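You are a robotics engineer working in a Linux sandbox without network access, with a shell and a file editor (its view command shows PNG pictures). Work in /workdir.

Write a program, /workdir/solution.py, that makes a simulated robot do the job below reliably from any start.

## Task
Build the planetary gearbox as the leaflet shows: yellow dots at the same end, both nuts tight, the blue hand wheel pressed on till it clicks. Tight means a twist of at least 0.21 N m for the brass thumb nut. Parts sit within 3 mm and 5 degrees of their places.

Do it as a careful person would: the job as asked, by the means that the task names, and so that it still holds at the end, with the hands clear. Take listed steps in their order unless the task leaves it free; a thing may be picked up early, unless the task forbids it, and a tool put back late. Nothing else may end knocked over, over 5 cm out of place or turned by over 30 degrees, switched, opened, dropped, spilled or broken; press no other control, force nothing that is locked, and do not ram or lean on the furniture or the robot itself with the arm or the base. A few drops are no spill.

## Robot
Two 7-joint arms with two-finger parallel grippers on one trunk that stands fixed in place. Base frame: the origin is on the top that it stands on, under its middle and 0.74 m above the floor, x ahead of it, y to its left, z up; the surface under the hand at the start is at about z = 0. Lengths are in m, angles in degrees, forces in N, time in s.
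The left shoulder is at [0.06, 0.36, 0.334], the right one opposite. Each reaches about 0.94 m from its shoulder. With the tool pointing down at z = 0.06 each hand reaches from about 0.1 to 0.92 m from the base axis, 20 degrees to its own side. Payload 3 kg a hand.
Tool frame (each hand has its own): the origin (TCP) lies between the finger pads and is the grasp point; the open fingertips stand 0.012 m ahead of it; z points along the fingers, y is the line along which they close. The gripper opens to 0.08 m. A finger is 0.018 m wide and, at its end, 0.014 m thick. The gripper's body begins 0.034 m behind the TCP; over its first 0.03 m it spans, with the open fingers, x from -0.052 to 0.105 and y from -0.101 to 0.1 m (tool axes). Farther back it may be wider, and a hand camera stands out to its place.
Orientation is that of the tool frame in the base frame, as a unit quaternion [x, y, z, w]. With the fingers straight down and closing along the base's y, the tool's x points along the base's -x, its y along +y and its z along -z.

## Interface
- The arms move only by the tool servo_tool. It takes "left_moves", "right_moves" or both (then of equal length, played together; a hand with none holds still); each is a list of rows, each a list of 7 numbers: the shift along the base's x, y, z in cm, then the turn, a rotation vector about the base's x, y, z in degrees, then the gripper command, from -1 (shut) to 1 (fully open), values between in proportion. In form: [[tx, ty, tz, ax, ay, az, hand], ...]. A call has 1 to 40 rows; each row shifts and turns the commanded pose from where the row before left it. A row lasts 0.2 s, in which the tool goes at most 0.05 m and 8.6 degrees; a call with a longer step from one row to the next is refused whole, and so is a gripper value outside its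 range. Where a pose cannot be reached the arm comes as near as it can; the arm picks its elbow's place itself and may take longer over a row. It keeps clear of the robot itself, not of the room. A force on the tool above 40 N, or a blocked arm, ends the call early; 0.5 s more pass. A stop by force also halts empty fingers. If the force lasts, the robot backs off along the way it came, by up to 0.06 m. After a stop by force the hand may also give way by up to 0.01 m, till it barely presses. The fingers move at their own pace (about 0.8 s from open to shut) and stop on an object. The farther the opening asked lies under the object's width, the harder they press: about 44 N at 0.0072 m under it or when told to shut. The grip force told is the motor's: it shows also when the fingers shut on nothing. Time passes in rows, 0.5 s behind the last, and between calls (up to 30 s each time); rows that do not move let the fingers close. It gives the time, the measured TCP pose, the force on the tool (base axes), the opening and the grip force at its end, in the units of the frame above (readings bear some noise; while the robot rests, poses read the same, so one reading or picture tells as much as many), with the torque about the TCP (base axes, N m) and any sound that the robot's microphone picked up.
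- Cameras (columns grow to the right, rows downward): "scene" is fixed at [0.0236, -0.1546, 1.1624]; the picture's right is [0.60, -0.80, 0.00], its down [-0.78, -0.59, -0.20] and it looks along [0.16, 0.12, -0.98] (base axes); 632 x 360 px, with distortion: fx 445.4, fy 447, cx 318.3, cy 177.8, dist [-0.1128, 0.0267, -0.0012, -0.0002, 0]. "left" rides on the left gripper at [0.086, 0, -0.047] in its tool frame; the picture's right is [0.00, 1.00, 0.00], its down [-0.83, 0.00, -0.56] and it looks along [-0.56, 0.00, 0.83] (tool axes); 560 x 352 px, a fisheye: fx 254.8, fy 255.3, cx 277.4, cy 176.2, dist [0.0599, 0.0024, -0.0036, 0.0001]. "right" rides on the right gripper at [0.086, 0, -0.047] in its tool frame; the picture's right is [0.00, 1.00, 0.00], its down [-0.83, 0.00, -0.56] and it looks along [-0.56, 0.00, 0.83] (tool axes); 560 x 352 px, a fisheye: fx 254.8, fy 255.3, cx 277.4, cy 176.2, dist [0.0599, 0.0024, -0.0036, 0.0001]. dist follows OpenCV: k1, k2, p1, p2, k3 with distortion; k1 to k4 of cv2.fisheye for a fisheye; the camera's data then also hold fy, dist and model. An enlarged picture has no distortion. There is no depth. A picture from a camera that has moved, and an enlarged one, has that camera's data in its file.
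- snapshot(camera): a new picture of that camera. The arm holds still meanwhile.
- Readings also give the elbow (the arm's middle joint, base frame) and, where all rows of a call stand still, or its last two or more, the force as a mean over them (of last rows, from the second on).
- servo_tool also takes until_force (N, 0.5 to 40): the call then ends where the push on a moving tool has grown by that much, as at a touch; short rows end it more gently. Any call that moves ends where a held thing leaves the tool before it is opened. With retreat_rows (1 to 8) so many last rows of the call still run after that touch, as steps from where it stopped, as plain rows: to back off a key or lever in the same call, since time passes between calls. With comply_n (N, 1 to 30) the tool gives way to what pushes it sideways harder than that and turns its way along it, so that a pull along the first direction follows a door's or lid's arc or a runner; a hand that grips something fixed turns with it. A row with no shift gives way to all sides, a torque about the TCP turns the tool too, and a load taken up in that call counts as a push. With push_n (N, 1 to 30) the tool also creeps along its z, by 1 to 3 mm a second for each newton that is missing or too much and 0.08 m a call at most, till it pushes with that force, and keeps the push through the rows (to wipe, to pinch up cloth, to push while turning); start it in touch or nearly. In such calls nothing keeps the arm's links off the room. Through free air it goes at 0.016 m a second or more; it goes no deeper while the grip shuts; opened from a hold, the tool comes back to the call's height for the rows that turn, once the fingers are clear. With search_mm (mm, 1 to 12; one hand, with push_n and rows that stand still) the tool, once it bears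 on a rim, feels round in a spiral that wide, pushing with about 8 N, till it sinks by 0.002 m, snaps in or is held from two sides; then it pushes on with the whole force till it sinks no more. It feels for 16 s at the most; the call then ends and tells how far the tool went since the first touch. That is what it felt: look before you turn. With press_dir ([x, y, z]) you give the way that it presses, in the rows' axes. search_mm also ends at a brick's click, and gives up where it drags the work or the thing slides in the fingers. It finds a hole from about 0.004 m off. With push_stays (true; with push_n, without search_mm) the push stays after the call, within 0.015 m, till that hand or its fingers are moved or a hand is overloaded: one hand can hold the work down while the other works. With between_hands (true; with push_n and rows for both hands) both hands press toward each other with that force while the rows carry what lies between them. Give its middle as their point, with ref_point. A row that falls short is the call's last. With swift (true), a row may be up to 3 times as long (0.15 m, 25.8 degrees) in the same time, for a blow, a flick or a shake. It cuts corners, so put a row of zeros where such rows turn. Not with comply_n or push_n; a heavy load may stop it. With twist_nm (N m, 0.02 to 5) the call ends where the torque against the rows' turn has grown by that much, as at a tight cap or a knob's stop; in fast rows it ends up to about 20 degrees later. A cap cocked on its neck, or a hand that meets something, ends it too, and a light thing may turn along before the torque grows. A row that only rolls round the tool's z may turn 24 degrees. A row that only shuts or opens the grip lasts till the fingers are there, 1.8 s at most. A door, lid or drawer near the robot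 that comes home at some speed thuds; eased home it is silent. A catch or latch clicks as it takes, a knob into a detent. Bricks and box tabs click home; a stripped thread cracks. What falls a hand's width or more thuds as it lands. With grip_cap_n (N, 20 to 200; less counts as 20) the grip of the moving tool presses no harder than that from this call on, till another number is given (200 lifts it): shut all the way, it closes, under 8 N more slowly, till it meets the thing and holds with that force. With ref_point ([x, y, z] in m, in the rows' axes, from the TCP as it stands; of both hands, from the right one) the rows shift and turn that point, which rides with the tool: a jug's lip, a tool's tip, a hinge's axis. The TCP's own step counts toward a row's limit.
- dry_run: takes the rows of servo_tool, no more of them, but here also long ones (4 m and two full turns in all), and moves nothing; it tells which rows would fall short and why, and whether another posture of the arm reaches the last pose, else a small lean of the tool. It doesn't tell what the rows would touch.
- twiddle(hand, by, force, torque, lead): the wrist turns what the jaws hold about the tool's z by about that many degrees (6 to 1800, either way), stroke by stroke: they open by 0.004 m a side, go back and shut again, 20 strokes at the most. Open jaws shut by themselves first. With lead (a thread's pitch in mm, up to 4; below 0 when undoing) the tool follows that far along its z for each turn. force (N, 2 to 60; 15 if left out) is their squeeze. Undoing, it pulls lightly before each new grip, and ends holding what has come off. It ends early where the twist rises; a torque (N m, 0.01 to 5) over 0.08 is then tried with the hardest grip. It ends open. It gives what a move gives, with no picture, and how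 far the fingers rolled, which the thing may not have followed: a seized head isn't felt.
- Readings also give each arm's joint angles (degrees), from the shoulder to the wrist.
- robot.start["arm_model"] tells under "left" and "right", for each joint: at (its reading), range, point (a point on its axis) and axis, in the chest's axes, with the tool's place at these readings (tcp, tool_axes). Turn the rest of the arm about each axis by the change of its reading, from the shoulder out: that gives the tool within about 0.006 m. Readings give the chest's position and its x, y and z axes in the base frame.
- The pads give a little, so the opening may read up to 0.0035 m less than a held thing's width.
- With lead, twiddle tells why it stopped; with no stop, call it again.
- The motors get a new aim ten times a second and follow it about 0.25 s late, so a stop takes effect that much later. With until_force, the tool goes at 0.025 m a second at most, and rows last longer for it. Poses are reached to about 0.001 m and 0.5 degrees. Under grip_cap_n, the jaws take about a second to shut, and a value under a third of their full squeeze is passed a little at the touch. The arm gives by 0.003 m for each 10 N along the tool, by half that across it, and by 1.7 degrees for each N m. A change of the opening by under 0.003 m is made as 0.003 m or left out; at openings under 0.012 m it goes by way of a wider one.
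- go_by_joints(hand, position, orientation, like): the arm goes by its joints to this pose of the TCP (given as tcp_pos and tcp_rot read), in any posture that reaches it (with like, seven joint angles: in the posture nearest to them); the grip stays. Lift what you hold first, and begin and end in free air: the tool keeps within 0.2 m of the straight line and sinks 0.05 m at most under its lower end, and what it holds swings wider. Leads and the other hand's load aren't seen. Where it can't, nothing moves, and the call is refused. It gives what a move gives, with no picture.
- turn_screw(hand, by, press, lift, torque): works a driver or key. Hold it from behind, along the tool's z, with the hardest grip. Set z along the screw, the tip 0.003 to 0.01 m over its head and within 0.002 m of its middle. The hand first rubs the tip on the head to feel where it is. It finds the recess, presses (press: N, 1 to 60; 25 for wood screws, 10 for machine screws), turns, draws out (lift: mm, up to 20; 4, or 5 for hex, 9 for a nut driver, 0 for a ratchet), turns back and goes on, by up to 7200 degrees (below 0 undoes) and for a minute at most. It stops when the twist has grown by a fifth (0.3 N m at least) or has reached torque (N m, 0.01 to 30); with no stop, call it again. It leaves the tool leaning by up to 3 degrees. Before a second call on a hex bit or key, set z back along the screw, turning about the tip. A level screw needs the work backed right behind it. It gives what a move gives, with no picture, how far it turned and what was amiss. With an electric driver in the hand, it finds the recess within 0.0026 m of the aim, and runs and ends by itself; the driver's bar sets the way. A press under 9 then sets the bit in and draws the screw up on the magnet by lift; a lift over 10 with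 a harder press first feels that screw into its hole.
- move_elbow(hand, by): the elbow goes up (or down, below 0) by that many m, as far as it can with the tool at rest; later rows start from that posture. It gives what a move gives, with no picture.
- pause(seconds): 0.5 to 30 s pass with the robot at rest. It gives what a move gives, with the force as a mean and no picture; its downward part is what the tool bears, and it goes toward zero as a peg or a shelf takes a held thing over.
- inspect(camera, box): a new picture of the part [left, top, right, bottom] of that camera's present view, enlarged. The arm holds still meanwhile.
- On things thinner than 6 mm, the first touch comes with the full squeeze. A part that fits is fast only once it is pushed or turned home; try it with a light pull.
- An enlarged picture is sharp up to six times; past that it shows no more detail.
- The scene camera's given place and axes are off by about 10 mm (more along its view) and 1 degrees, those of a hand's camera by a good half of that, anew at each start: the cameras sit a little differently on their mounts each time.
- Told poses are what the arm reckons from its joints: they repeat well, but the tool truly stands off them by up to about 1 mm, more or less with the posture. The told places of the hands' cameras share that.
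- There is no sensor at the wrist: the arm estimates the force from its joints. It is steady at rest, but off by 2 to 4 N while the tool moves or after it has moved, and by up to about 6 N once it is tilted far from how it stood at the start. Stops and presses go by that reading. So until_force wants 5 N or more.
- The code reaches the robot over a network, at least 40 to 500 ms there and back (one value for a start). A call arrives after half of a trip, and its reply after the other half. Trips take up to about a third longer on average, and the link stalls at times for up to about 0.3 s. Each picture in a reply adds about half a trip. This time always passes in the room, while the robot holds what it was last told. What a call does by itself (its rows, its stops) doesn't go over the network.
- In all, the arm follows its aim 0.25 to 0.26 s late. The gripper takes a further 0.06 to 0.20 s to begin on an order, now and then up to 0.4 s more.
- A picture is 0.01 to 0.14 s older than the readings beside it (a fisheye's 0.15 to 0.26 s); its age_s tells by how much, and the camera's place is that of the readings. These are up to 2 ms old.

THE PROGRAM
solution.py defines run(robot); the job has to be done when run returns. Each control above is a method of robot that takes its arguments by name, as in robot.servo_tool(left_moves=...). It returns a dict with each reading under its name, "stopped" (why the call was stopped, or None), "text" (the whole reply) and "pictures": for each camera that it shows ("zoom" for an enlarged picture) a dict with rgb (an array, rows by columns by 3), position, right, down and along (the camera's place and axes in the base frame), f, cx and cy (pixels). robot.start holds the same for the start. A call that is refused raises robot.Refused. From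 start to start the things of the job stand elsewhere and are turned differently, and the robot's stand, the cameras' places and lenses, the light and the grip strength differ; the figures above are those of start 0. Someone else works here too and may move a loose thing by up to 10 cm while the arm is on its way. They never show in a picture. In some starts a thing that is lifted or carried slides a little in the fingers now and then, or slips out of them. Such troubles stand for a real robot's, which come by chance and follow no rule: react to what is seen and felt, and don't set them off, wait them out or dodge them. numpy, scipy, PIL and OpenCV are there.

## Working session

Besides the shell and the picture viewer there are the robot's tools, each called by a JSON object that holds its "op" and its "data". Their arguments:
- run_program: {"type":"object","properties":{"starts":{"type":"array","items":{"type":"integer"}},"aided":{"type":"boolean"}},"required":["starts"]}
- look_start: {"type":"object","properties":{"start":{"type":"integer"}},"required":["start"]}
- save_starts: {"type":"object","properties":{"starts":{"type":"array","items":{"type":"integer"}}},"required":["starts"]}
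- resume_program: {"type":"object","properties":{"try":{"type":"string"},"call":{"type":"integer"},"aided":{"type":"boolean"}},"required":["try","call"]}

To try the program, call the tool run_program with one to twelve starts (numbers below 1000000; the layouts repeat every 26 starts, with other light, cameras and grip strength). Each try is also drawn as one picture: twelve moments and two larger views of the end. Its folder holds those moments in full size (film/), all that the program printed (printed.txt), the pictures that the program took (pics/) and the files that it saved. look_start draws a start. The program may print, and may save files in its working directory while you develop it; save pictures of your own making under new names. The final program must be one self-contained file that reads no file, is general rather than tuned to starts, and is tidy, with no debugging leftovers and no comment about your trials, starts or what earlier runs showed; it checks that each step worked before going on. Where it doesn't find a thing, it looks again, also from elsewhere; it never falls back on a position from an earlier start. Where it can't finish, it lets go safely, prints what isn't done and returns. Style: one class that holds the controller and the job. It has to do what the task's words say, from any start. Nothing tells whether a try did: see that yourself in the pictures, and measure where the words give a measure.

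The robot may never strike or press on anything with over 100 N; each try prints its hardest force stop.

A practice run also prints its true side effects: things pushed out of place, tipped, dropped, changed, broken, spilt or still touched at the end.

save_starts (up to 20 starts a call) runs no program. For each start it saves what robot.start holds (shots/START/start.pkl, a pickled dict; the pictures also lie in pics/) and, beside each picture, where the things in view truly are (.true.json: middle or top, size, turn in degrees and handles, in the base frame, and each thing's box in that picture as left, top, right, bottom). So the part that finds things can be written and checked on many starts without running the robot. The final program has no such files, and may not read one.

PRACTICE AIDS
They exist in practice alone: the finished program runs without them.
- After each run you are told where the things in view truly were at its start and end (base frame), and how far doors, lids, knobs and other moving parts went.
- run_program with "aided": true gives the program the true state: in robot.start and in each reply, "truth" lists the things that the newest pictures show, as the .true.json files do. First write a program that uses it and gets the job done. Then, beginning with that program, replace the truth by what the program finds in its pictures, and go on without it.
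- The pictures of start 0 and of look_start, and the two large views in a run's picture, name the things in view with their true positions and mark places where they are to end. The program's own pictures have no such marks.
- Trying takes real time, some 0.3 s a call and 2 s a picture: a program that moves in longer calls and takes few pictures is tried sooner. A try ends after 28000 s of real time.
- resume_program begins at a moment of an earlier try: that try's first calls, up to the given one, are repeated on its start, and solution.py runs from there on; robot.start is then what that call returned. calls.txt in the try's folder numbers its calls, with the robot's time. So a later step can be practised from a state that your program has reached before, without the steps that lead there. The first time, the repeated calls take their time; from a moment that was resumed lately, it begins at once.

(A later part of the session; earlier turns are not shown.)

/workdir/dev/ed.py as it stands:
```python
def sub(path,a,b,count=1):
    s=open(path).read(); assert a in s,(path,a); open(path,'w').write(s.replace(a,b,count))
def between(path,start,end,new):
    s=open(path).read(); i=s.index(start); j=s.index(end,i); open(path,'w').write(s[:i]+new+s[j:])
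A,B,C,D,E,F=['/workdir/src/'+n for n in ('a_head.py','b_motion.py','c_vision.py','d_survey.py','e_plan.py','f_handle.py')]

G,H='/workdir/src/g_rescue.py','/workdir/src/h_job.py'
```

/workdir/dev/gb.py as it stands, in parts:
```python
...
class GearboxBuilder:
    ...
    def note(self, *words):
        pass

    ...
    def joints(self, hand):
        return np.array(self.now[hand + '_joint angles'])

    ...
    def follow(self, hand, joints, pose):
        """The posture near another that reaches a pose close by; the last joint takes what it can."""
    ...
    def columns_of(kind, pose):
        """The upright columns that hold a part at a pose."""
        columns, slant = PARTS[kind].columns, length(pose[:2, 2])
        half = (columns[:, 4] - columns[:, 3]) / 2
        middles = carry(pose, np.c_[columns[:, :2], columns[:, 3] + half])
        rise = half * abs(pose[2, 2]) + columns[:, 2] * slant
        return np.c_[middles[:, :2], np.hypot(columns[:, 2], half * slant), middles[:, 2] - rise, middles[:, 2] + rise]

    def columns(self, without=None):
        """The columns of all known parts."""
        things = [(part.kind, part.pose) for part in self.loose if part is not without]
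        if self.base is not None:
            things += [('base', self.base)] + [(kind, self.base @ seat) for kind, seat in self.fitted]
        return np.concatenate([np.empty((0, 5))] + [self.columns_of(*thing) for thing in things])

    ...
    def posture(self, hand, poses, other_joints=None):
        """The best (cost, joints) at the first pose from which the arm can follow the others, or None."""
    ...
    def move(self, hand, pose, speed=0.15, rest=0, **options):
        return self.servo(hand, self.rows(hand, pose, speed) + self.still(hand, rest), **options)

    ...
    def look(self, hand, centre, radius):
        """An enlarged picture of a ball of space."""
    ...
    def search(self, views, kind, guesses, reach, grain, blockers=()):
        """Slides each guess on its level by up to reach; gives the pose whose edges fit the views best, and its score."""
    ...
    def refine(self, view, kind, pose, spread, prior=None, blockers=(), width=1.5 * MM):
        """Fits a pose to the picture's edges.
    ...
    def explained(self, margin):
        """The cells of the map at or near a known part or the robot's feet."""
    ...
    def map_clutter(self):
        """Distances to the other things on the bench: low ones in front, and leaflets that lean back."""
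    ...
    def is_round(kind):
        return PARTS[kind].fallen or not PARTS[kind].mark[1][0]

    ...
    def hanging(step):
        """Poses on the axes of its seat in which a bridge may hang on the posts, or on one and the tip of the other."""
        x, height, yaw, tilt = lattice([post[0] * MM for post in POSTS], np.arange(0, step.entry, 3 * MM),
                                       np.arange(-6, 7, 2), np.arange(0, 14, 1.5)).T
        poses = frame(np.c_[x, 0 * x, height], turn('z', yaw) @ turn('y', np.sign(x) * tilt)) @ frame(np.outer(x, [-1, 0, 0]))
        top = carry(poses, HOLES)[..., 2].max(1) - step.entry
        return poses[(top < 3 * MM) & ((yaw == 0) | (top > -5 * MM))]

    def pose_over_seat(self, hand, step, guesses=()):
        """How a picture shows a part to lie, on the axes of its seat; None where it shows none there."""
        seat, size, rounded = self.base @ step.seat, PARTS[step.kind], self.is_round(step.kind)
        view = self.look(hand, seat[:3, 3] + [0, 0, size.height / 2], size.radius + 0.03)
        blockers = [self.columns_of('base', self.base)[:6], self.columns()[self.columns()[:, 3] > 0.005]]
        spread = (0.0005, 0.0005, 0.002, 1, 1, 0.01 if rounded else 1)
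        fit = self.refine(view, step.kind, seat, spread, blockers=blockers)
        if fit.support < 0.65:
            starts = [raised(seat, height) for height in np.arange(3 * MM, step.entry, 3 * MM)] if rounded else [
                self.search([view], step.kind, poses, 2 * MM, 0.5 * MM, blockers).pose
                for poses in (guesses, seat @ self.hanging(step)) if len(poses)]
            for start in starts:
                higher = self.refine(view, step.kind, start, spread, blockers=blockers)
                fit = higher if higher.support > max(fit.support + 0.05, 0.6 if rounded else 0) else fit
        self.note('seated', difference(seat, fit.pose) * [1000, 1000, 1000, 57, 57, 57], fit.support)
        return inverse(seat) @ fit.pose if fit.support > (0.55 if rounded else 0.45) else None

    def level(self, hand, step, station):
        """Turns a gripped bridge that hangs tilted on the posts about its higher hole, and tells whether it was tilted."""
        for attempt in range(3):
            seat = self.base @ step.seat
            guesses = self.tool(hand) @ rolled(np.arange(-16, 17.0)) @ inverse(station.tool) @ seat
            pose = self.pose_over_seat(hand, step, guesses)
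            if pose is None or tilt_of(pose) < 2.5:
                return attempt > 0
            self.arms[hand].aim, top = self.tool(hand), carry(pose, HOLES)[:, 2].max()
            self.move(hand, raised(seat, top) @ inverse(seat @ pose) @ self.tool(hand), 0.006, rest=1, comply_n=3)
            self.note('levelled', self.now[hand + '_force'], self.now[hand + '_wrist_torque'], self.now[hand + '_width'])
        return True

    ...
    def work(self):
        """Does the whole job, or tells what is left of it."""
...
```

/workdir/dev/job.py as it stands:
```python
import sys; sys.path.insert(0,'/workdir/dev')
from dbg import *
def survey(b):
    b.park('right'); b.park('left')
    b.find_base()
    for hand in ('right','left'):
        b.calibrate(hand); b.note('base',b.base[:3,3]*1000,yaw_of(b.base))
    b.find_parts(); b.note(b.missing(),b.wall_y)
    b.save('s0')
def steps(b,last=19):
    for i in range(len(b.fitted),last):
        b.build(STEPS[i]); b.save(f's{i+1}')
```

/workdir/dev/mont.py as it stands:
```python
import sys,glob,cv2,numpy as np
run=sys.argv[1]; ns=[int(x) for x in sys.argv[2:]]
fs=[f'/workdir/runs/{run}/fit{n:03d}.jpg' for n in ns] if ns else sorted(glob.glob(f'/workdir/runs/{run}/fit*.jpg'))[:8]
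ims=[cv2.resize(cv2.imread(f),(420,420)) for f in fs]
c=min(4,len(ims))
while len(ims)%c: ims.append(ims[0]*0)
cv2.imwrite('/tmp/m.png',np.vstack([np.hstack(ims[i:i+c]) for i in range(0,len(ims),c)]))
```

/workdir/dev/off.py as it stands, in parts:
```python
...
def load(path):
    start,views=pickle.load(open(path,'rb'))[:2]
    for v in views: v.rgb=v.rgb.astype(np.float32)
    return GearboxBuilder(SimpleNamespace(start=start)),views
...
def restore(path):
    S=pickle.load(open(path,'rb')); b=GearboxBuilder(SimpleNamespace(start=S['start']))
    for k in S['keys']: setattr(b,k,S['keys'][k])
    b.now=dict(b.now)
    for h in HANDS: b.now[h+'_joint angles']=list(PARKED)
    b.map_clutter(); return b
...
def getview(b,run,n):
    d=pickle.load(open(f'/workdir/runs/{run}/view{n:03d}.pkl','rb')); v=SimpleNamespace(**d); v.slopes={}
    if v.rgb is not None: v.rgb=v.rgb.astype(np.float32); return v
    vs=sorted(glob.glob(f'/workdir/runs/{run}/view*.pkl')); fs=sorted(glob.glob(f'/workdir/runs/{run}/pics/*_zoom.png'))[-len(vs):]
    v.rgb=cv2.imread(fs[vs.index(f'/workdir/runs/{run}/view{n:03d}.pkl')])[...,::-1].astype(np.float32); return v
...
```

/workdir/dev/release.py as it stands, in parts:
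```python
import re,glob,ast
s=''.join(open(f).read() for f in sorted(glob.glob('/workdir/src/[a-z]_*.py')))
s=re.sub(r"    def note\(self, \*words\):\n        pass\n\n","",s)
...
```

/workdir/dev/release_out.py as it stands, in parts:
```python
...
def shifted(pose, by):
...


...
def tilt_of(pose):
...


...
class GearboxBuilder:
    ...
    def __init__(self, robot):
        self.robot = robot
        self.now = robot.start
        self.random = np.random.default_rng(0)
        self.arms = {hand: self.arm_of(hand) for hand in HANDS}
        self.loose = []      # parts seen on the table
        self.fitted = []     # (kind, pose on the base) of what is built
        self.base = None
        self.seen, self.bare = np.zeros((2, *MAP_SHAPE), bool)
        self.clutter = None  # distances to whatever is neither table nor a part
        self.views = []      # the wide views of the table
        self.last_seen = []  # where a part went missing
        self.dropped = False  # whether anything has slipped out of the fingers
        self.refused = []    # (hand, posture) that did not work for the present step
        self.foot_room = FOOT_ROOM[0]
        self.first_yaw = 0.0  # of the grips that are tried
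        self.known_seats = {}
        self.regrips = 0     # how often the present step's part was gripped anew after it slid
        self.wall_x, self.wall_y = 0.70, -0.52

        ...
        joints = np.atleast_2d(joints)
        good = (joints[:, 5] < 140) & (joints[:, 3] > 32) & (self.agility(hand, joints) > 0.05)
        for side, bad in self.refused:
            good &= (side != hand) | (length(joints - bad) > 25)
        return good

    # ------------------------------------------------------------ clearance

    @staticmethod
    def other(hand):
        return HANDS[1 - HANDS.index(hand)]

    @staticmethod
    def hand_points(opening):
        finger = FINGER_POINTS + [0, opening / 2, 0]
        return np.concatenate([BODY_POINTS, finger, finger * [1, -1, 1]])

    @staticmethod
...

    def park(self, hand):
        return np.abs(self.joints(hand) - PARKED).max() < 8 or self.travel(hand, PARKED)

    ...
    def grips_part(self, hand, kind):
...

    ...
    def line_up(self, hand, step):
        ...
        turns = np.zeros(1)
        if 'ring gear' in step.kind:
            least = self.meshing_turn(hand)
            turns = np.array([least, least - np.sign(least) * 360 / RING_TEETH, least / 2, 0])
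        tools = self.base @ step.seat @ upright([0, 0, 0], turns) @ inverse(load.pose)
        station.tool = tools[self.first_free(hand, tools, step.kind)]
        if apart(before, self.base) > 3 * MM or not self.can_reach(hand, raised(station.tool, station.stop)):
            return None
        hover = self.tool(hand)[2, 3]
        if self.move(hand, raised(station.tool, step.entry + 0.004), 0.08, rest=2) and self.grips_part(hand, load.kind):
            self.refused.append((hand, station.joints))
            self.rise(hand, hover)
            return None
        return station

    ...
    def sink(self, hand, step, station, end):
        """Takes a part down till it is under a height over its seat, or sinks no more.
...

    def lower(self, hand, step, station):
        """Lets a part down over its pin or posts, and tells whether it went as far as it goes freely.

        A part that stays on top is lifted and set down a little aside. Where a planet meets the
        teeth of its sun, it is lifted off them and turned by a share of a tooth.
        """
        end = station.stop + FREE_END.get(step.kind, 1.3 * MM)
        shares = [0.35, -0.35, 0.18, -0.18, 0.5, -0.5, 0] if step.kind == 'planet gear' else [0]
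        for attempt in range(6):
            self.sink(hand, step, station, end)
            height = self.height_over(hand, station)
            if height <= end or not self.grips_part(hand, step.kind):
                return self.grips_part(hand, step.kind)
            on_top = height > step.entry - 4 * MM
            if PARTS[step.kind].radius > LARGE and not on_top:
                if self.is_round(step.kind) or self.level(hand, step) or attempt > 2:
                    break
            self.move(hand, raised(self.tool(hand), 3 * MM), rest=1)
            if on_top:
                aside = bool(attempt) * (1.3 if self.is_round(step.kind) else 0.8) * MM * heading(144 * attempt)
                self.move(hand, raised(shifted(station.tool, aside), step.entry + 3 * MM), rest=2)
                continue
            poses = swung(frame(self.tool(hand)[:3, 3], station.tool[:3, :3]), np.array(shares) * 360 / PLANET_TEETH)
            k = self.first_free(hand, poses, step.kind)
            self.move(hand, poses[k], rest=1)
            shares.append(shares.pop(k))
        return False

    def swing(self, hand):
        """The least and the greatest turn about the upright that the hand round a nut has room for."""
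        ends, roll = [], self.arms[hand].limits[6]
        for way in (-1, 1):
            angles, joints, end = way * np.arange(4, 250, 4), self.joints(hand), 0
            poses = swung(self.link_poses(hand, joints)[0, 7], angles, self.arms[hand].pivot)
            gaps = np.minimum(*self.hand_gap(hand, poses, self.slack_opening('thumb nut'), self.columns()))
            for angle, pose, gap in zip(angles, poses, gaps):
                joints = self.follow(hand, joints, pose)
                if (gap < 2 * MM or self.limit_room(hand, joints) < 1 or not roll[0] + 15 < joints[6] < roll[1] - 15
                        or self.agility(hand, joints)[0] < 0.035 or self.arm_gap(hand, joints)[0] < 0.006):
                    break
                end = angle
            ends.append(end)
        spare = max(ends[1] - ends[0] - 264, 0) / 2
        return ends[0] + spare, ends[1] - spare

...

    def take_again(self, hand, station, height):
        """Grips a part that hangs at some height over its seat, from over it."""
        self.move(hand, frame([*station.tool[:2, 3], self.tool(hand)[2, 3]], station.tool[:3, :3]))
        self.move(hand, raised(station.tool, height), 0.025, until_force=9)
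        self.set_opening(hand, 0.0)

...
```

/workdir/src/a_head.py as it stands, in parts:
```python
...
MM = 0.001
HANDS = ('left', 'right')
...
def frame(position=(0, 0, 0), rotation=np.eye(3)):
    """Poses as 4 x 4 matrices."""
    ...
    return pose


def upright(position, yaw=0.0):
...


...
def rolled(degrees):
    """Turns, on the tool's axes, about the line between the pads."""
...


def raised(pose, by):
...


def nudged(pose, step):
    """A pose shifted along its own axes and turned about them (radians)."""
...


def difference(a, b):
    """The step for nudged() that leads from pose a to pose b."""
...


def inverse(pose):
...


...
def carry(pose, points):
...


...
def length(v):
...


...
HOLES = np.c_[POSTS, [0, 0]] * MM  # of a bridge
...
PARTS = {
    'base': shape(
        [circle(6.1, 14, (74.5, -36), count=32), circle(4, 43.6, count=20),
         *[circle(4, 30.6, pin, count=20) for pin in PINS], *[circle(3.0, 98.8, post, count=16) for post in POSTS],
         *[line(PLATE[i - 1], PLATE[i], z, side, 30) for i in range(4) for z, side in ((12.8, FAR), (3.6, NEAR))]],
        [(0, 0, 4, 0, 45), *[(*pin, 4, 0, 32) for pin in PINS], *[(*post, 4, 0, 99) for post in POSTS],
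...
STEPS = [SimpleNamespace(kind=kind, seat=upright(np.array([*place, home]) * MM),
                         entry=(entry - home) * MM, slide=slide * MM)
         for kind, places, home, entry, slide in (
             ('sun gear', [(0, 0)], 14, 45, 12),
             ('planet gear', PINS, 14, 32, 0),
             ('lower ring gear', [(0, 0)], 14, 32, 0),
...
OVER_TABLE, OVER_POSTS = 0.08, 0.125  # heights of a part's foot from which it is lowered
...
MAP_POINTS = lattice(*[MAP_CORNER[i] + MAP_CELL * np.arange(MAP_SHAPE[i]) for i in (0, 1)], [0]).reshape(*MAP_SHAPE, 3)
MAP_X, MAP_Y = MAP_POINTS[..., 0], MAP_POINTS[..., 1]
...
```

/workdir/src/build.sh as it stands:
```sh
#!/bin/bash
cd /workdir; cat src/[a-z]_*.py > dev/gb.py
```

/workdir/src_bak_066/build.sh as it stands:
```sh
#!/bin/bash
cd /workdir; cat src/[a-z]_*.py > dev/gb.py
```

View /tmp/m.png

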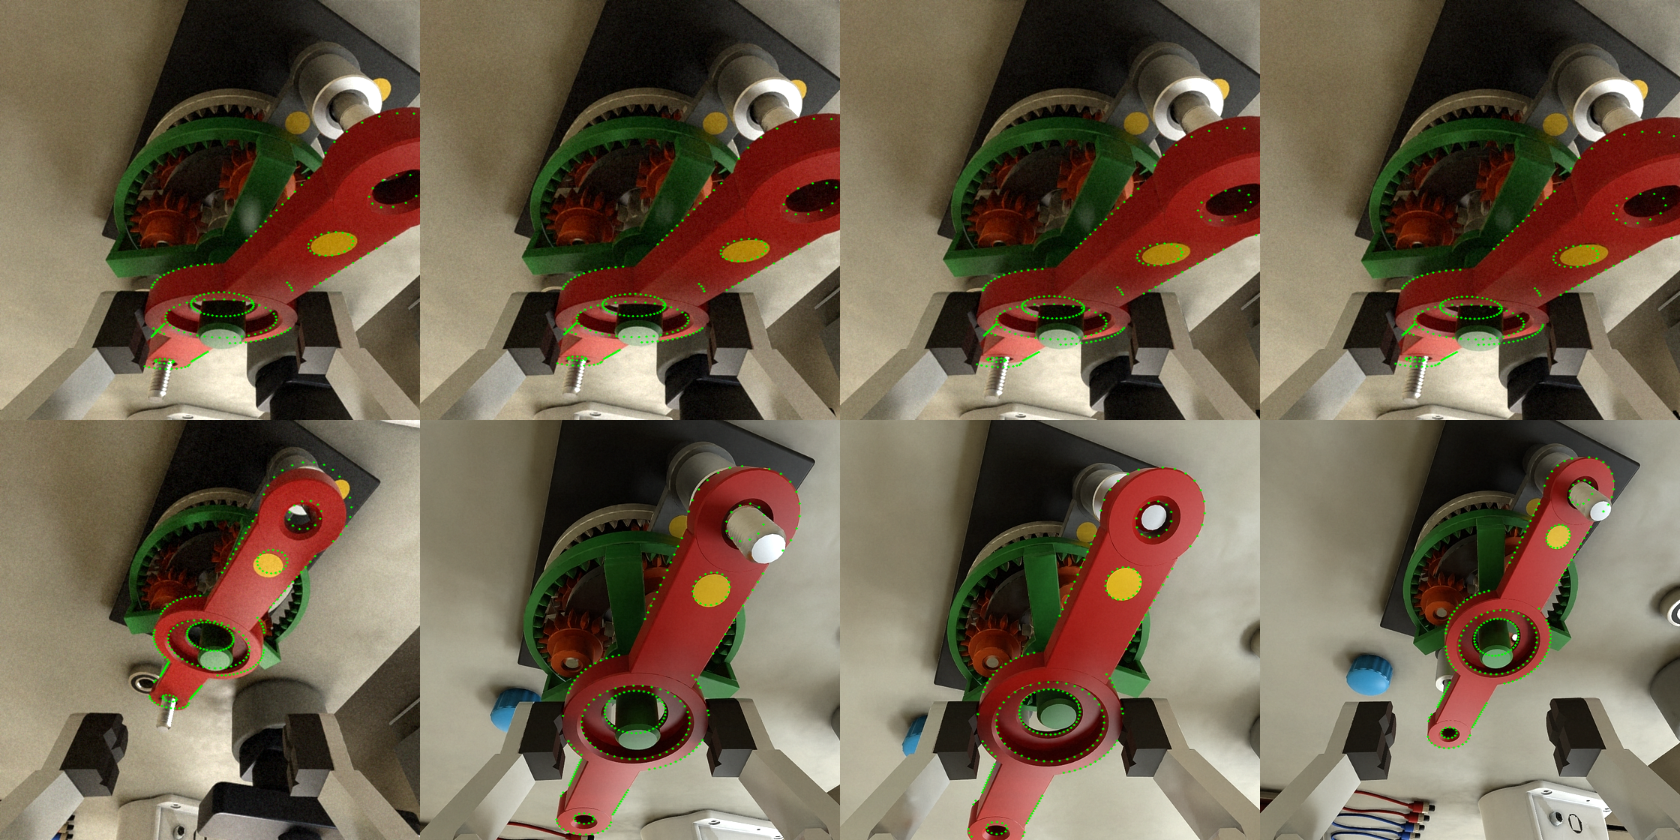

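```bash
cd /workdir; python3 - <<'E'
import sys; sys.path.insert(0,'dev')
from ed import *
s=open(F).read()
a=s.index("    def pose_over_seat"); z=s.index("    def level(self")
s=s[:a]+'''    def pose_over_seat(self, hand, step, gripped=()):
        """How a picture shows a part to lie, on the axes of its seat; None where it shows none there.

        gripped tells the poses that a bridge may have while it is in the fingers.
        """
        seat, size, rounded = self.base @ step.seat, PARTS[step.kind], self.is_round(step.kind)
        view = self.look(hand, seat[:3, 3] + [0, 0, size.height / 2], size.radius + 0.03)
        blockers = [self.columns_of('base', self.base)[:6], self.columns()[self.columns()[:, 3] > 0.005]]
        spread = (0.0005, 0.0005, 0.002, 1, 1, 0.01) if rounded else (0.001, 0.001, 0.002, 2, 1, 1)
        fit = self.refine(view, step.kind, seat, spread, blockers=blockers)
        least = 0.45 if len(gripped) else 0.55
        if fit.support < 0.65:
            starts = [raised(seat, height) for height in np.arange(3 * MM, step.entry, 3 * MM)] if rounded else [
                self.search([view], step.kind, poses, 2 * MM, 0.5 * MM, blockers).pose
                for poses in (gripped, seat @ self.hanging(step)) if len(poses)]
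            for start in starts:
                higher = self.refine(view, step.kind, start, spread, blockers=blockers)
                fit = higher if higher.support > max(fit.support + 0.05, least + 0.05 * rounded) else fit
        self.note('seated', difference(seat, fit.pose) * [1000, 1000, 1000, 57, 57, 57], fit.support)
        return inverse(seat) @ fit.pose if fit.support > least else None

'''+s[z:]
open(F,'w').write(s)
sub(F,"""            guesses = self.tool(hand) @ rolled(np.arange(-16, 17.0)) @ inverse(station.tool) @ seat
            pose = self.pose_over_seat(hand, step, guesses)
""","""            gripped = self.tool(hand) @ rolled(np.arange(-16, 17.0)) @ inverse(station.tool) @ seat
            pose = self.pose_over_seat(hand, step, gripped)
""")
E
bash src/build.sh; OMP_NUM_THREADS=1 python3 /tmp/t6.py | grep seated
cat > /tmp/t7.py <<'E'
import sys,re; sys.path.insert(0,'dev')
from off import *
for run in sys.argv[1:]:
    L=open(f'runs/{run}/log.txt').read().split('\n'); last=None
    for l in L:
        m=re.match(r'\[(\d+) .*?\] base',l)
        if m: last=int(m.group(1))
        m=re.search(r'saved s(7|14)\b',l)
        if m:
            k=int(m.group(1)); b=restore(f'runs/{run}/s{k}.pkl'); v=getview(b,run,last)
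            b.look=lambda *a:v; sup=[]; real=b.refine
            def ref(*a,**kw):
                f=real(*a,**kw); sup.append(round(float(f.support),2)); return f
            b.refine=ref; p=b.pose_over_seat(v.hand,STEPS[k]); print(k,sup,p is None,end='; ')
E
OMP_NUM_THREADS=1 python3 /tmp/t7.py $(ls runs | grep ^057)
cat > solution.py <<'E'
import os; os.environ['OMP_NUM_THREADS']='1'; os.environ['OPENBLAS_NUM_THREADS']='1'
import sys; sys.path.insert(0,'/workdir/dev')
from job import *
from off import picview
N=492
def run(robot):
    hand,step='left',STEPS[14]
    b=D(robot,'/workdir/runs/067_start1017/s0.pkl'); b.robot.n=N; b.limit=7000
    b.fitted=[(s.kind,s.seat) for s in STEPS[:14]]
    part=next(p for p in b.loose if p.kind=='bearing bridge')
    b.loose=[p for p in b.loose if p.kind in ('ball bearing','thumb nut','hand wheel')]
    b.base=upright([.11224,-.15924,0],-99.98)
    b.bare|=b.seen&(length(MAP_POINTS-[.3,-.1,0])<.45)&~b.explained(0.018)&(MAP_X<.5)&(MAP_X>.17)&(MAP_Y<.34)&(MAP_Y>-.5); b.map_clutter()
    for h in HANDS: b.arms[h].aim=b.tool(h)
    arm=b.arms[hand]; arm.opening=0.0
    tool=frame([.11245,-.15983,.08599],b.tool(hand)[:3,:3])
    held=inverse(tool)@b.base@step.seat
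    src=part.pose@inverse(held)
    q=b.posture(hand,[raised(src,OVER_TABLE),src])[1]
    st=SimpleNamespace(tool=tool,stop=0.0,joints=b.follow(hand,b.joints(hand),raised(tool,OVER_POSTS-step.seat[2,3])),cost=0)
    arm.load=SimpleNamespace(kind=step.kind,pose=held,detour=False,slid=False,lost=False,station=st,source=SimpleNamespace(joints=q,tool=src,part=part))
    real=b.line_up
    def once(hand,step):
        b.line_up=real; return st
    b.line_up=once
    b.last=15; b.work()
E
```

```text
   seated [-1.06  0.23 14.06  5.42 -7.94  0.19] 0.5879682
   seated [-1.65  2.04 15.43  6.4  -9.01  1.54] 0.5865338
   seated [-3.45  1.51 14.07  5.7  -8.94  0.5 ] 0.48343697
   seated [-4.16  1.92 13.38  5.13 -9.3   0.65] 0.46630543
   seated [  0.53   4.04  13.4   -2.39 -10.98   3.32] 0.7234237
   seated [ 1.37 -1.36 16.37 -2.33  7.69 -0.52] 0.8375782
   seated [ 0.69  0.8  23.55 -2.5   1.85 -1.71] 0.8327702
   seated [-1.9  -2.11 13.51  0.48 10.24  1.47] 0.9562982
7 [0.37, 0.36] True; 14 [0.28, 0.24] True; 7 [0.43, 0.4] True; 14 [0.28, 0.34] True; 7 [0.29, 0.33] True; 14 [0.27, 0.35] True; 7 [0.29, 0.29] True; 14 [0.27, 0.36] True; 7 [0.39, 0.27] True; 14 [0.2, 0.21] True; 7 [0.43, 0.38] True; 14 [0.24, 0.33] True; 
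```

{"op": "resume_program", "data": {"try": "066_start1017", "call": 492, "aided": true}}

```text
start 1017: the program ran to its end; ended at 1031 s after 38 calls; force stops 0; side effects: none; picture: runs/068_start1017/film.png
truly, at the start (base frame, m): gearbox base middle [0.114, -0.16, 0.049], turned -100.0 degrees; sun gear middle [0.178, 0.083, 0.01], turned -27.0 degrees; planet gear middle [0.282, 0.182, 0.01], turned 104.0 degrees; planet gear middle [0.08, 0.108, 0.01], turned 31.0 degrees; planet gear middle [0.349, 0.356, 0.01], turned -1.0 degrees; planet gear middle [0.341, 0.06, 0.01], turned 40.0 degrees; planet gear middle [0.251, 0.126, 0.01], turned -163.0 degrees; planet gear middle [0.198, 0.285, 0.01], turned 178.0 degrees; lower ring gear middle [0.444, 0.214, 0.032], turned -179.0 degrees; upper ring gear middle [0.551, -0.392, 0.027], turned -139.0 degrees; pin bridge middle [0.441, -0.07, 0.013], turned -101.0 degrees; bearing bridge middle [0.318, -0.087, 0.004], turned 89.0 degrees; spacer sleeve middle [0.251, -0.204, 0.013], turned 11.0 degrees; spacer sleeve middle [0.193, -0.354, 0.013], turned -81.0 degrees; spacer sleeve middle [0.233, -0.032, 0.013], turned 76.0 degrees; spacer sleeve middle [0.349, -0.332, 0.013], turned -151.0 degrees
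truly, at the end (base frame, m): gearbox base middle [0.114, -0.16, 0.049], turned -100.0 degrees; planet gear middle [0.094, -0.143, 0.024], turned 23.0 degrees; planet gear middle [0.139, -0.15, 0.056], turned 115.0 degrees; planet gear middle [0.109, -0.186, 0.056], turned -29.0 degrees; planet gear middle [0.11, -0.186, 0.024], turned 94.0 degrees; planet gear middle [0.139, -0.15, 0.024], turned -144.0 degrees; planet gear middle [0.093, -0.142, 0.056], turned -150.0 degrees; lower ring gear middle [0.114, -0.159, 0.046], turned 82.0 degrees; upper ring gear middle [0.114, -0.16, 0.073], turned -32.0 degrees; pin bridge middle [0.113, -0.163, 0.052], turned -100.0 degrees; bearing bridge middle [0.114, -0.164, 0.076], turned -100.0 degrees; spacer sleeve middle [0.102, -0.229, 0.026], turned -15.0 degrees; spacer sleeve middle [0.125, -0.098, 0.059], turned -151.0 degrees; spacer sleeve middle [0.102, -0.228, 0.059], turned 148.0 degrees; ball bearing middle [0.142, -0.008, 0.006], turned -80.0 degrees; brass thumb nut middle [0.26, -0.303, 0.008], turned -170.0 degrees
1024 s: bearing bridge fitted.
Stopped, because dev stop. Not done: ball bearing, thumb nut, thumb nut, hand wheel.
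```

```bash
cd /workdir; cut -c1-170 runs/068_start1017/log.txt | grep -v "in hand [1-7]" | grep "^\[" | head -40; python3 dev/mont.py 068_start1017
```

```text
[492 955s 3r] above [ 3.25  0.33 32.71 -0.   -0.    0.  ] [0.6, 0.0, 1.3] [-0.08, 0.08, 0.09] 46.6
[493 960s 9r] down [ 2.65  0.23 21.21 -0.   -0.    0.09] [-0.8, 1.0, 1.1] [-0.01, 0.01, -0.04] 46.6
[494 960s 16r] seated [-0.27  2.96 21.51  1.43 -2.28  0.16] 0.71
[495 967s 37r] levelled [4.1, -0.2, 0.1] [0.12, 0.19, -0.21] 0.05
[496 967s 42r] seated [-0.22  1.33 24.45  0.4   0.16  0.04] 0.63
[498 972s 61r]   TRUTH new gearbox base [ 114. -160.   49.] [0.18, 0.11, 0.098] tcp [ 182.6 -135.2  140.9]
[502 978s 66r]   TRUTH new bearing bridge [317. -86.  30.] [0.155, 0.047, 0.008] tcp [317.7 -90.   38.8]
[503 980s 69r]   stop: stopped in row 14 (left hand): the force on the tool changed by as much as was asked; the comma
[503 980s 69r]   TRUTH new bearing bridge [318. -87.   4.] [0.155, 0.047, 0.008] tcp [318.2 -90.6  13.8]
[505 987s 73r] PLAN bearing bridge left 3.28 False [317.37 -91.05] [ 55.  19.   5. 133.  -3.  27.   1.]
[508 990s 76r] close bearing bridge [-0.3   0.68  0.  ] 0.92
[511 995s 78r] at grip [0.53 0.27 0.2 ]
[512 996s 79r] gripped 46.4 24.9 [0.2, 0.9, 1.5]
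[513 998s 80r] station 2.76 0.0 [  16.   37.   68.  130.  -50.   47. -133.]
[517 1006s 87r]   true load [ 3.08  2.63 -3.82] [155.  47.   8.] {'yaw': -99.0, 'tilt': 0, 'foot_top_z': [0.125, 0.134]}
[518 1006s 89r] in hand 0 [-0.1  -0.24  0.04 -0.32 -0.03  0.17] 0.7
[519 1006s 93r] base [ 0.15  2.31  0.1   0.   -0.05  0.03] 0.96
[519 1006s 93r] turns [0.] 0
[521 1010s 95r] above [ 0.32  0.57 32.94 -0.09 -0.26 -0.04] [1.1, 0.7, 0.8] [-0.09, 0.13, -0.02] 46.4
[522 1013s 97r] down [ 0.12  0.17 21.74 -0.09 -0.26 -0.04] [1.0, -0.6, 0.8] [0.08, 0.07, 0.03] 46.4
[523 1013s 100r] seated [-0.41  0.11 21.8  -0.98  0.22  0.04] 0.74
[524 1019s 108r] down [ 0.42  0.17  8.44 -0.09 -0.26 -0.04] [1.6, -0.2, 0.1] [0.03, 0.18, 0.02] 46.4
[525 1021s 116r] down [ 0.32  0.07 -0.46 -0.12 -0.1  -0.04] [0.7, 0.0, 5.1] [0.01, 0.1, 0.03] 46.4
[528 1024s 122r] seated [ 0.17  0.42 -0.24 -0.91  0.01  0.13] 0.92
[528 1024s 122r] saved s15 122
[528 1024s 122r] TROUBLE Traceback (most recent call last):
```

View /tmp/m.png

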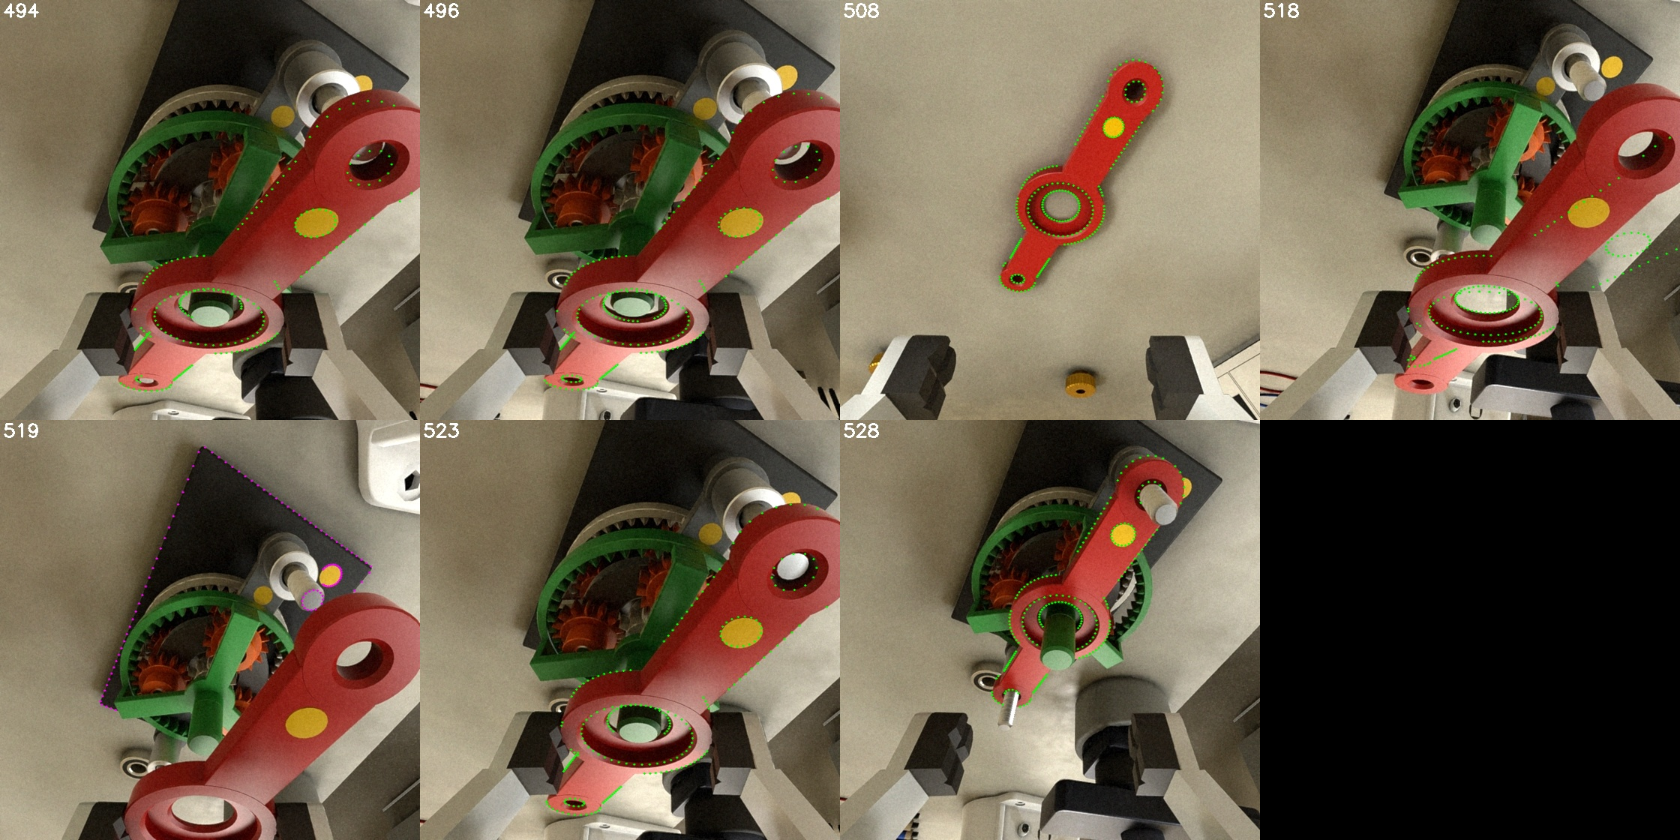

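```bash
cd /workdir; cat > solution.py <<'E'
import os; os.environ['OMP_NUM_THREADS']='1'; os.environ['OPENBLAS_NUM_THREADS']='1'
import sys; sys.path.insert(0,'/workdir/dev')
from job import *
def run(robot):
    hand='left'
    b=D(robot,'/workdir/runs/067_start1017/s0.pkl')
    arm=b.arms[hand]; arm.opening=0.0; arm.aim=b.tool(hand); t0=raised(b.tool(hand),.012); rng=np.random.default_rng(1)
    held=inverse(t0)@upright(t0[:3,3]-[0,0,.014],-100)
    def err(p): return length((carry(b.tool(hand)@held,HOLES)-carry(p@held,HOLES))[:,:2]).max()*1000
    out={0:[],1:[],2:[]}
    b.move(hand,t0,rest=1)
    for i in range(30):
        mode=i%3
        if not mode: goal=nudged(t0,np.r_[rng.normal(0,.002,3),0,0,0]); top=nudged(raised(goal,.021),np.r_[rng.normal(0,.001,3),rng.normal(0,.006,3)]); far=nudged(top,np.r_[rng.normal(0,.01,2),-.01,rng.normal(0,.05,3)])
        b.move(hand,far); b.move(hand,top,rest=1); b.move(hand,goal,.08,rest=2); e0=err(goal)
        for _ in range(mode): b.move(hand,goal@inverse(b.tool(hand))@arm.aim,rest=1)
        e1=err(goal)
        b.move(hand,raised(arm.aim,-.006),.007,rest=1,until_force=12,comply_n=5); e2=err(goal)
        out[mode].append((e0,e1,e2))
    for m in out: print(m,np.mean(out[m],0),np.max(out[m],0),np.array(out[m])[:,2])
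E
```

```text
(no output)
```

{"op": "resume_program", "data": {"try": "066_start1017", "call": 492, "aided": true}}

```text
start 1017: the program ran to its end; ended at 1168 s after 151 calls; force stops 0; side effects: pg bridge2 is still touched; picture: runs/069_start1017/film.png
truly, at the start (base frame, m): gearbox base middle [0.114, -0.16, 0.049], turned -100.0 degrees; sun gear middle [0.178, 0.083, 0.01], turned -27.0 degrees; planet gear middle [0.282, 0.182, 0.01], turned 104.0 degrees; planet gear middle [0.08, 0.108, 0.01], turned 31.0 degrees; planet gear middle [0.349, 0.356, 0.01], turned -1.0 degrees; planet gear middle [0.341, 0.06, 0.01], turned 40.0 degrees; planet gear middle [0.251, 0.126, 0.01], turned -163.0 degrees; planet gear middle [0.198, 0.285, 0.01], turned 178.0 degrees; lower ring gear middle [0.444, 0.214, 0.032], turned -179.0 degrees; upper ring gear middle [0.551, -0.392, 0.027], turned -139.0 degrees; pin bridge middle [0.441, -0.07, 0.013], turned -101.0 degrees; bearing bridge middle [0.318, -0.087, 0.004], turned 89.0 degrees; spacer sleeve middle [0.251, -0.204, 0.013], turned 11.0 degrees; spacer sleeve middle [0.193, -0.354, 0.013], turned -81.0 degrees; spacer sleeve middle [0.233, -0.032, 0.013], turned 76.0 degrees; spacer sleeve middle [0.349, -0.332, 0.013], turned -151.0 degrees
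truly, at the end (base frame, m): gearbox base middle [0.114, -0.16, 0.049], turned -100.0 degrees; planet gear middle [0.139, -0.15, 0.056], turned 115.0 degrees; planet gear middle [0.109, -0.186, 0.056], turned -29.0 degrees; planet gear middle [0.11, -0.186, 0.024], turned 94.0 degrees; planet gear middle [0.139, -0.15, 0.024], turned -144.0 degrees; planet gear middle [0.093, -0.142, 0.056], turned -150.0 degrees; lower ring gear middle [0.114, -0.159, 0.046], turned 82.0 degrees; upper ring gear middle [0.114, -0.16, 0.073], turned -32.0 degrees; pin bridge middle [0.113, -0.163, 0.052], turned -100.0 degrees; bearing bridge middle [0.113, -0.162, 0.117], turned -99.0 degrees; spacer sleeve middle [0.102, -0.229, 0.026], turned -15.0 degrees; spacer sleeve middle [0.125, -0.098, 0.059], turned -151.0 degrees; spacer sleeve middle [0.102, -0.228, 0.059], turned 148.0 degrees; ball bearing middle [0.142, -0.008, 0.006], turned -80.0 degrees; brass thumb nut middle [0.26, -0.303, 0.008], turned -170.0 degrees; brass thumb nut middle [0.42, -0.255, 0.008], turned -142.0 degrees
0 [1.28 1.28 1.37] [2.05 2.05 1.84] [0.57 1.79 1.61 1.65 1.84 1.41 1.57 0.82 1.47 0.94]
1 [1.31 0.58 0.64] [2.02 1.04 1.03] [0.22 1.03 0.52 1.03 0.26 0.16 0.78 0.74 0.7  0.93]
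2 [1.56 0.68 0.64] [2.08 1.21 0.99] [0.52 0.62 0.49 0.99 0.99 0.52 0.21 0.94 0.75 0.39]
```

```bash
cd /workdir; python3 - <<'E'
import sys; sys.path.insert(0,'dev')
from ed import *
sub(F,"""        hover = self.tool(hand)[2, 3]
        if self.move(hand, raised(station.tool, step.entry + 0.004), 0.08, rest=2) and self.grips_part(hand, load.kind):
""","""        hover = self.tool(hand)[2, 3]
        if self.move_exactly(hand, raised(station.tool, step.entry + 0.004)) and self.grips_part(hand, load.kind):
""")
sub(B,"""    def park(self, hand):""",'''    def move_exactly(self, hand, pose):
        """Goes to a pose, and then aims beyond it by as much as the arm fell short."""
        return (self.move(hand, pose, 0.08, rest=2)
                or self.move(hand, pose @ inverse(self.tool(hand)) @ pose, 0.02, rest=1))

    def park(self, hand):''')
sub(F,"""                self.move(hand, raised(shifted(station.tool, aside), step.entry + 3 * MM), rest=2)
""","""                self.move_exactly(hand, raised(shifted(station.tool, aside), step.entry + 3 * MM))
""")
E
bash src/build.sh; python3 dev/release.py; python3 dev/lint.py dev/release_out.py; cp dev/release_out.py solution.py; cp dev/release_out.py dev/release_070.py; cp -r src src_bak_070; awk 'length>126' solution.py | wc -l; python3 - <<'E'
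s=open('/workdir/solution.py').read()
a=s.index('    def lower(self'); z=s.index('    def swing(self'); print(s[a:z])
a=s.index('    @staticmethod\n    def hanging('); z=s.index('    def take_again'); print(s[a:z])
E
```

```text
2057 lines; longest 126
never called run
never called __init__
unused go_by_route {None}
unknown self attrs set()
unused global run
0
    def lower(self, hand, step, station):
        """Lets a part down over its pin or posts, and tells whether it went as far as it goes freely.

        A part that stays on top is lifted and set down a little aside. Where a planet meets the
        teeth of its sun, it is lifted off them and turned by a share of a tooth.
        """
        end = station.stop + FREE_END.get(step.kind, 1.3 * MM)
        shares = [0.35, -0.35, 0.18, -0.18, 0.5, -0.5, 0] if step.kind == 'planet gear' else [0]
        if not self.is_round(step.kind):
            self.sink(hand, step, station, step.entry - 4 * MM)
            if self.level(hand, step, station):
                return False
        for attempt in range(6):
            self.sink(hand, step, station, end)
            height = self.height_over(hand, station)
            if height <= end or not self.grips_part(hand, step.kind):
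                return self.grips_part(hand, step.kind)
            on_top = height > step.entry - 4 * MM
            if PARTS[step.kind].radius > LARGE and not on_top:
                if self.is_round(step.kind) or self.level(hand, step, station) or attempt > 2:
                    break
            self.move(hand, raised(self.tool(hand), 3 * MM), rest=1)
            if on_top:
                aside = bool(attempt) * (1.3 if self.is_round(step.kind) else 0.8) * MM * heading(144 * attempt)
                self.move_exactly(hand, raised(shifted(station.tool, aside), step.entry + 3 * MM))
                continue
            poses = swung(frame(self.tool(hand)[:3, 3], station.tool[:3, :3]), np.array(shares) * 360 / PLANET_TEETH)
            k = self.first_free(hand, poses, step.kind)
            self.move(hand, poses[k], rest=1)
            shares.append(shares.pop(k))
        return False


    @staticmethod
    def hanging(step):
        """Poses on the axes of its seat in which a bridge may hang on the posts, or on one and the tip of the other."""
        x, height, yaw, tilt = lattice([post[0] * MM for post in POSTS], np.arange(0, step.entry, 3 * MM),
                                       np.arange(-6, 7, 2), np.arange(0, 14, 1.5)).T
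        poses = frame(np.c_[x, 0 * x, height], turn('z', yaw) @ turn('y', np.sign(x) * tilt)) @ frame(np.outer(x, [-1, 0, 0]))
        top = carry(poses, HOLES)[..., 2].max(1) - step.entry
        return poses[(top < 3 * MM) & ((yaw == 0) | (top > -5 * MM))]

    def pose_over_seat(self, hand, step, gripped=()):
        """How a picture shows a part to lie, on the axes of its seat; None where it shows none there.

        gripped tells the poses that a bridge may have while it is in the fingers.
        """
        seat, size, rounded = self.base @ step.seat, PARTS[step.kind], self.is_round(step.kind)
        view = self.look(hand, seat[:3, 3] + [0, 0, size.height / 2], size.radius + 0.03)
        blockers = [self.columns_of('base', self.base)[:6], self.columns()[self.columns()[:, 3] > 0.005]]
        spread = (0.0005, 0.0005, 0.002, 1, 1, 0.01) if rounded else (0.001, 0.001, 0.002, 2, 1, 1)
        fit = self.refine(view, step.kind, seat, spread, blockers=blockers)
        least = 0.45 if len(gripped) else 0.55
        if fit.support < 0.65:
            starts = [raised(seat, height) for height in np.arange(3 * MM, step.entry, 3 * MM)] if rounded else [
                self.search([view], step.kind, poses, 2 * MM, 0.5 * MM, blockers).pose
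                for poses in (gripped, seat @ self.hanging(step)) if len(poses)]
            for start in starts:
                higher = self.refine(view, step.kind, start, spread, blockers=blockers)
                fit = higher if higher.support > max(fit.support + 0.05, least + 0.05 * rounded) else fit
        return inverse(seat) @ fit.pose if fit.support > least else None

    def level(self, hand, step, station):
        """Turns a gripped bridge that hangs tilted on the posts about its higher hole, and tells whether it was tilted."""
        for attempt in range(3):
            seat = self.base @ step.seat
            gripped = self.tool(hand) @ rolled(np.arange(-16, 17.0)) @ inverse(station.tool) @ seat
            pose = self.pose_over_seat(hand, step, gripped)
            if pose is None or tilt_of(pose) < 2.5:
                return attempt > 0
            self.arms[hand].aim, top = self.tool(hand), carry(pose, HOLES)[:, 2].max()
            self.move(hand, raised(seat, top) @ inverse(seat @ pose) @ self.tool(hand), 0.006, rest=1, comply_n=3)
        return True

    def place(self, hand, step):
        """Puts the held part in its seat, or a nut onto its thread, and tells whether that is done."""
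        load = self.arms[hand].load
        station = self.line_up(hand, step) if self.still_holds(hand) else None
        if load.lost and load.station and apart(self.tool(hand), load.station.tool) < 0.03:
            station = load.station if self.travel(hand, load.station.joints) else None
        if station is None:
            return False
        clear = station.tool[2, 3] - step.seat[2, 3] + OVER_POSTS
        for attempt in range(4):
            home = self.lower(hand, step, station)
            height, held = self.height_over(hand, station), self.grips_part(hand, step.kind)
            if held and not home and height > (step.entry if PARTS[step.kind].radius < LARGE else 6 * MM):
                self.rise(hand, clear)
                if self.grips_part(hand, step.kind):
                    self.arms[hand].load, load.slid, load.lost = load, True, False
                    return False
                held = False
            if home and step.kind == 'hand wheel':
                home = self.press_on(hand)
            self.let_go(hand, self.slack_opening(step.kind), clear)
            if not home:
                grip = inverse(self.base) @ station.tool
                self.measure_base(hand)
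                station.tool = self.base @ grip
            seen = self.pose_over_seat(hand, step)
            if seen is None and (home or not held):
                if not home:
                    self.dropped, self.last_seen = True, [self.base[:3, 3], *self.last_seen * load.lost]
                return home
            seated = seen is not None and seen[2, 3] < 4 * MM + THREAD * (step.kind == 'thumb nut')
            if seated and (home or step.kind != 'hand wheel'):
                return True
            shift = [0, 0, height] if seen is None else self.base[:3, :3] @ seen[:3, 3]
            self.take_again(hand, shifted(station.tool, [*shift[:2], max(shift[2], station.stop)]))
        raise RuntimeError(f'the {step.kind} does not go home')
```

```bash
cd /workdir; python3 - <<'E'
import sys; sys.path.insert(0,'dev')
from ed import *
sub(F,"""        if not self.is_round(step.kind):
            self.sink(hand, step, station, step.entry - 4 * MM)
            if self.level(hand, step, station):
                return False
""","""        if not self.is_round(step.kind) and self.regrips < 4:
            self.sink(hand, step, station, step.entry - 4 * MM)
            if self.level(hand, step, station):
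                self.regrips += 1
                return False
""")
sub(F,"""            if pose is None or tilt_of(pose) < 2.5:
                return attempt > 0
            self.arms[hand].aim, top = self.tool(hand), carry(pose, HOLES)[:, 2].max()
            self.move(hand, raised(seat, top) @ inverse(seat @ pose) @ self.tool(hand), 0.006, rest=1, comply_n=3)
""","""            heights = np.zeros(2) if pose is None else carry(pose, HOLES)[:, 2]
            if np.ptp(heights) < 4 * MM:
                return attempt > 0
            tool = self.arms[hand].aim = self.tool(hand)
            self.move(hand, raised(seat, heights.max()) @ inverse(seat @ pose) @ tool, 0.006, rest=1, comply_n=3)
""")
sub(F,"""        A part that stays on top is lifted and set down a little aside. Where a planet meets the
        teeth of its sun, it is lifted off them and turned by a share of a tooth.
""","""        A part that stays on top is lifted and set down a little aside. Where a planet meets the
        teeth of its sun, it is lifted off them and turned by a share of a tooth. A bridge that
        catches on one post tilts in the fingers, and is levelled so that it can be taken off.
""")
sub(B,"was gripped anew after it slid","was gripped anew after it slid or tilted")
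E
bash src/build.sh; python3 dev/release.py; python3 dev/lint.py dev/release_out.py; cp dev/release_out.py solution.py; cp dev/release_out.py dev/release_070.py; rm -rf src_bak_070; cp -r src src_bak_070; awk 'length>126' solution.py | wc -l
```

```text
2060 lines; longest 126
never called run
never called __init__
unused go_by_route {None}
unknown self attrs set()
unused global run
0
```

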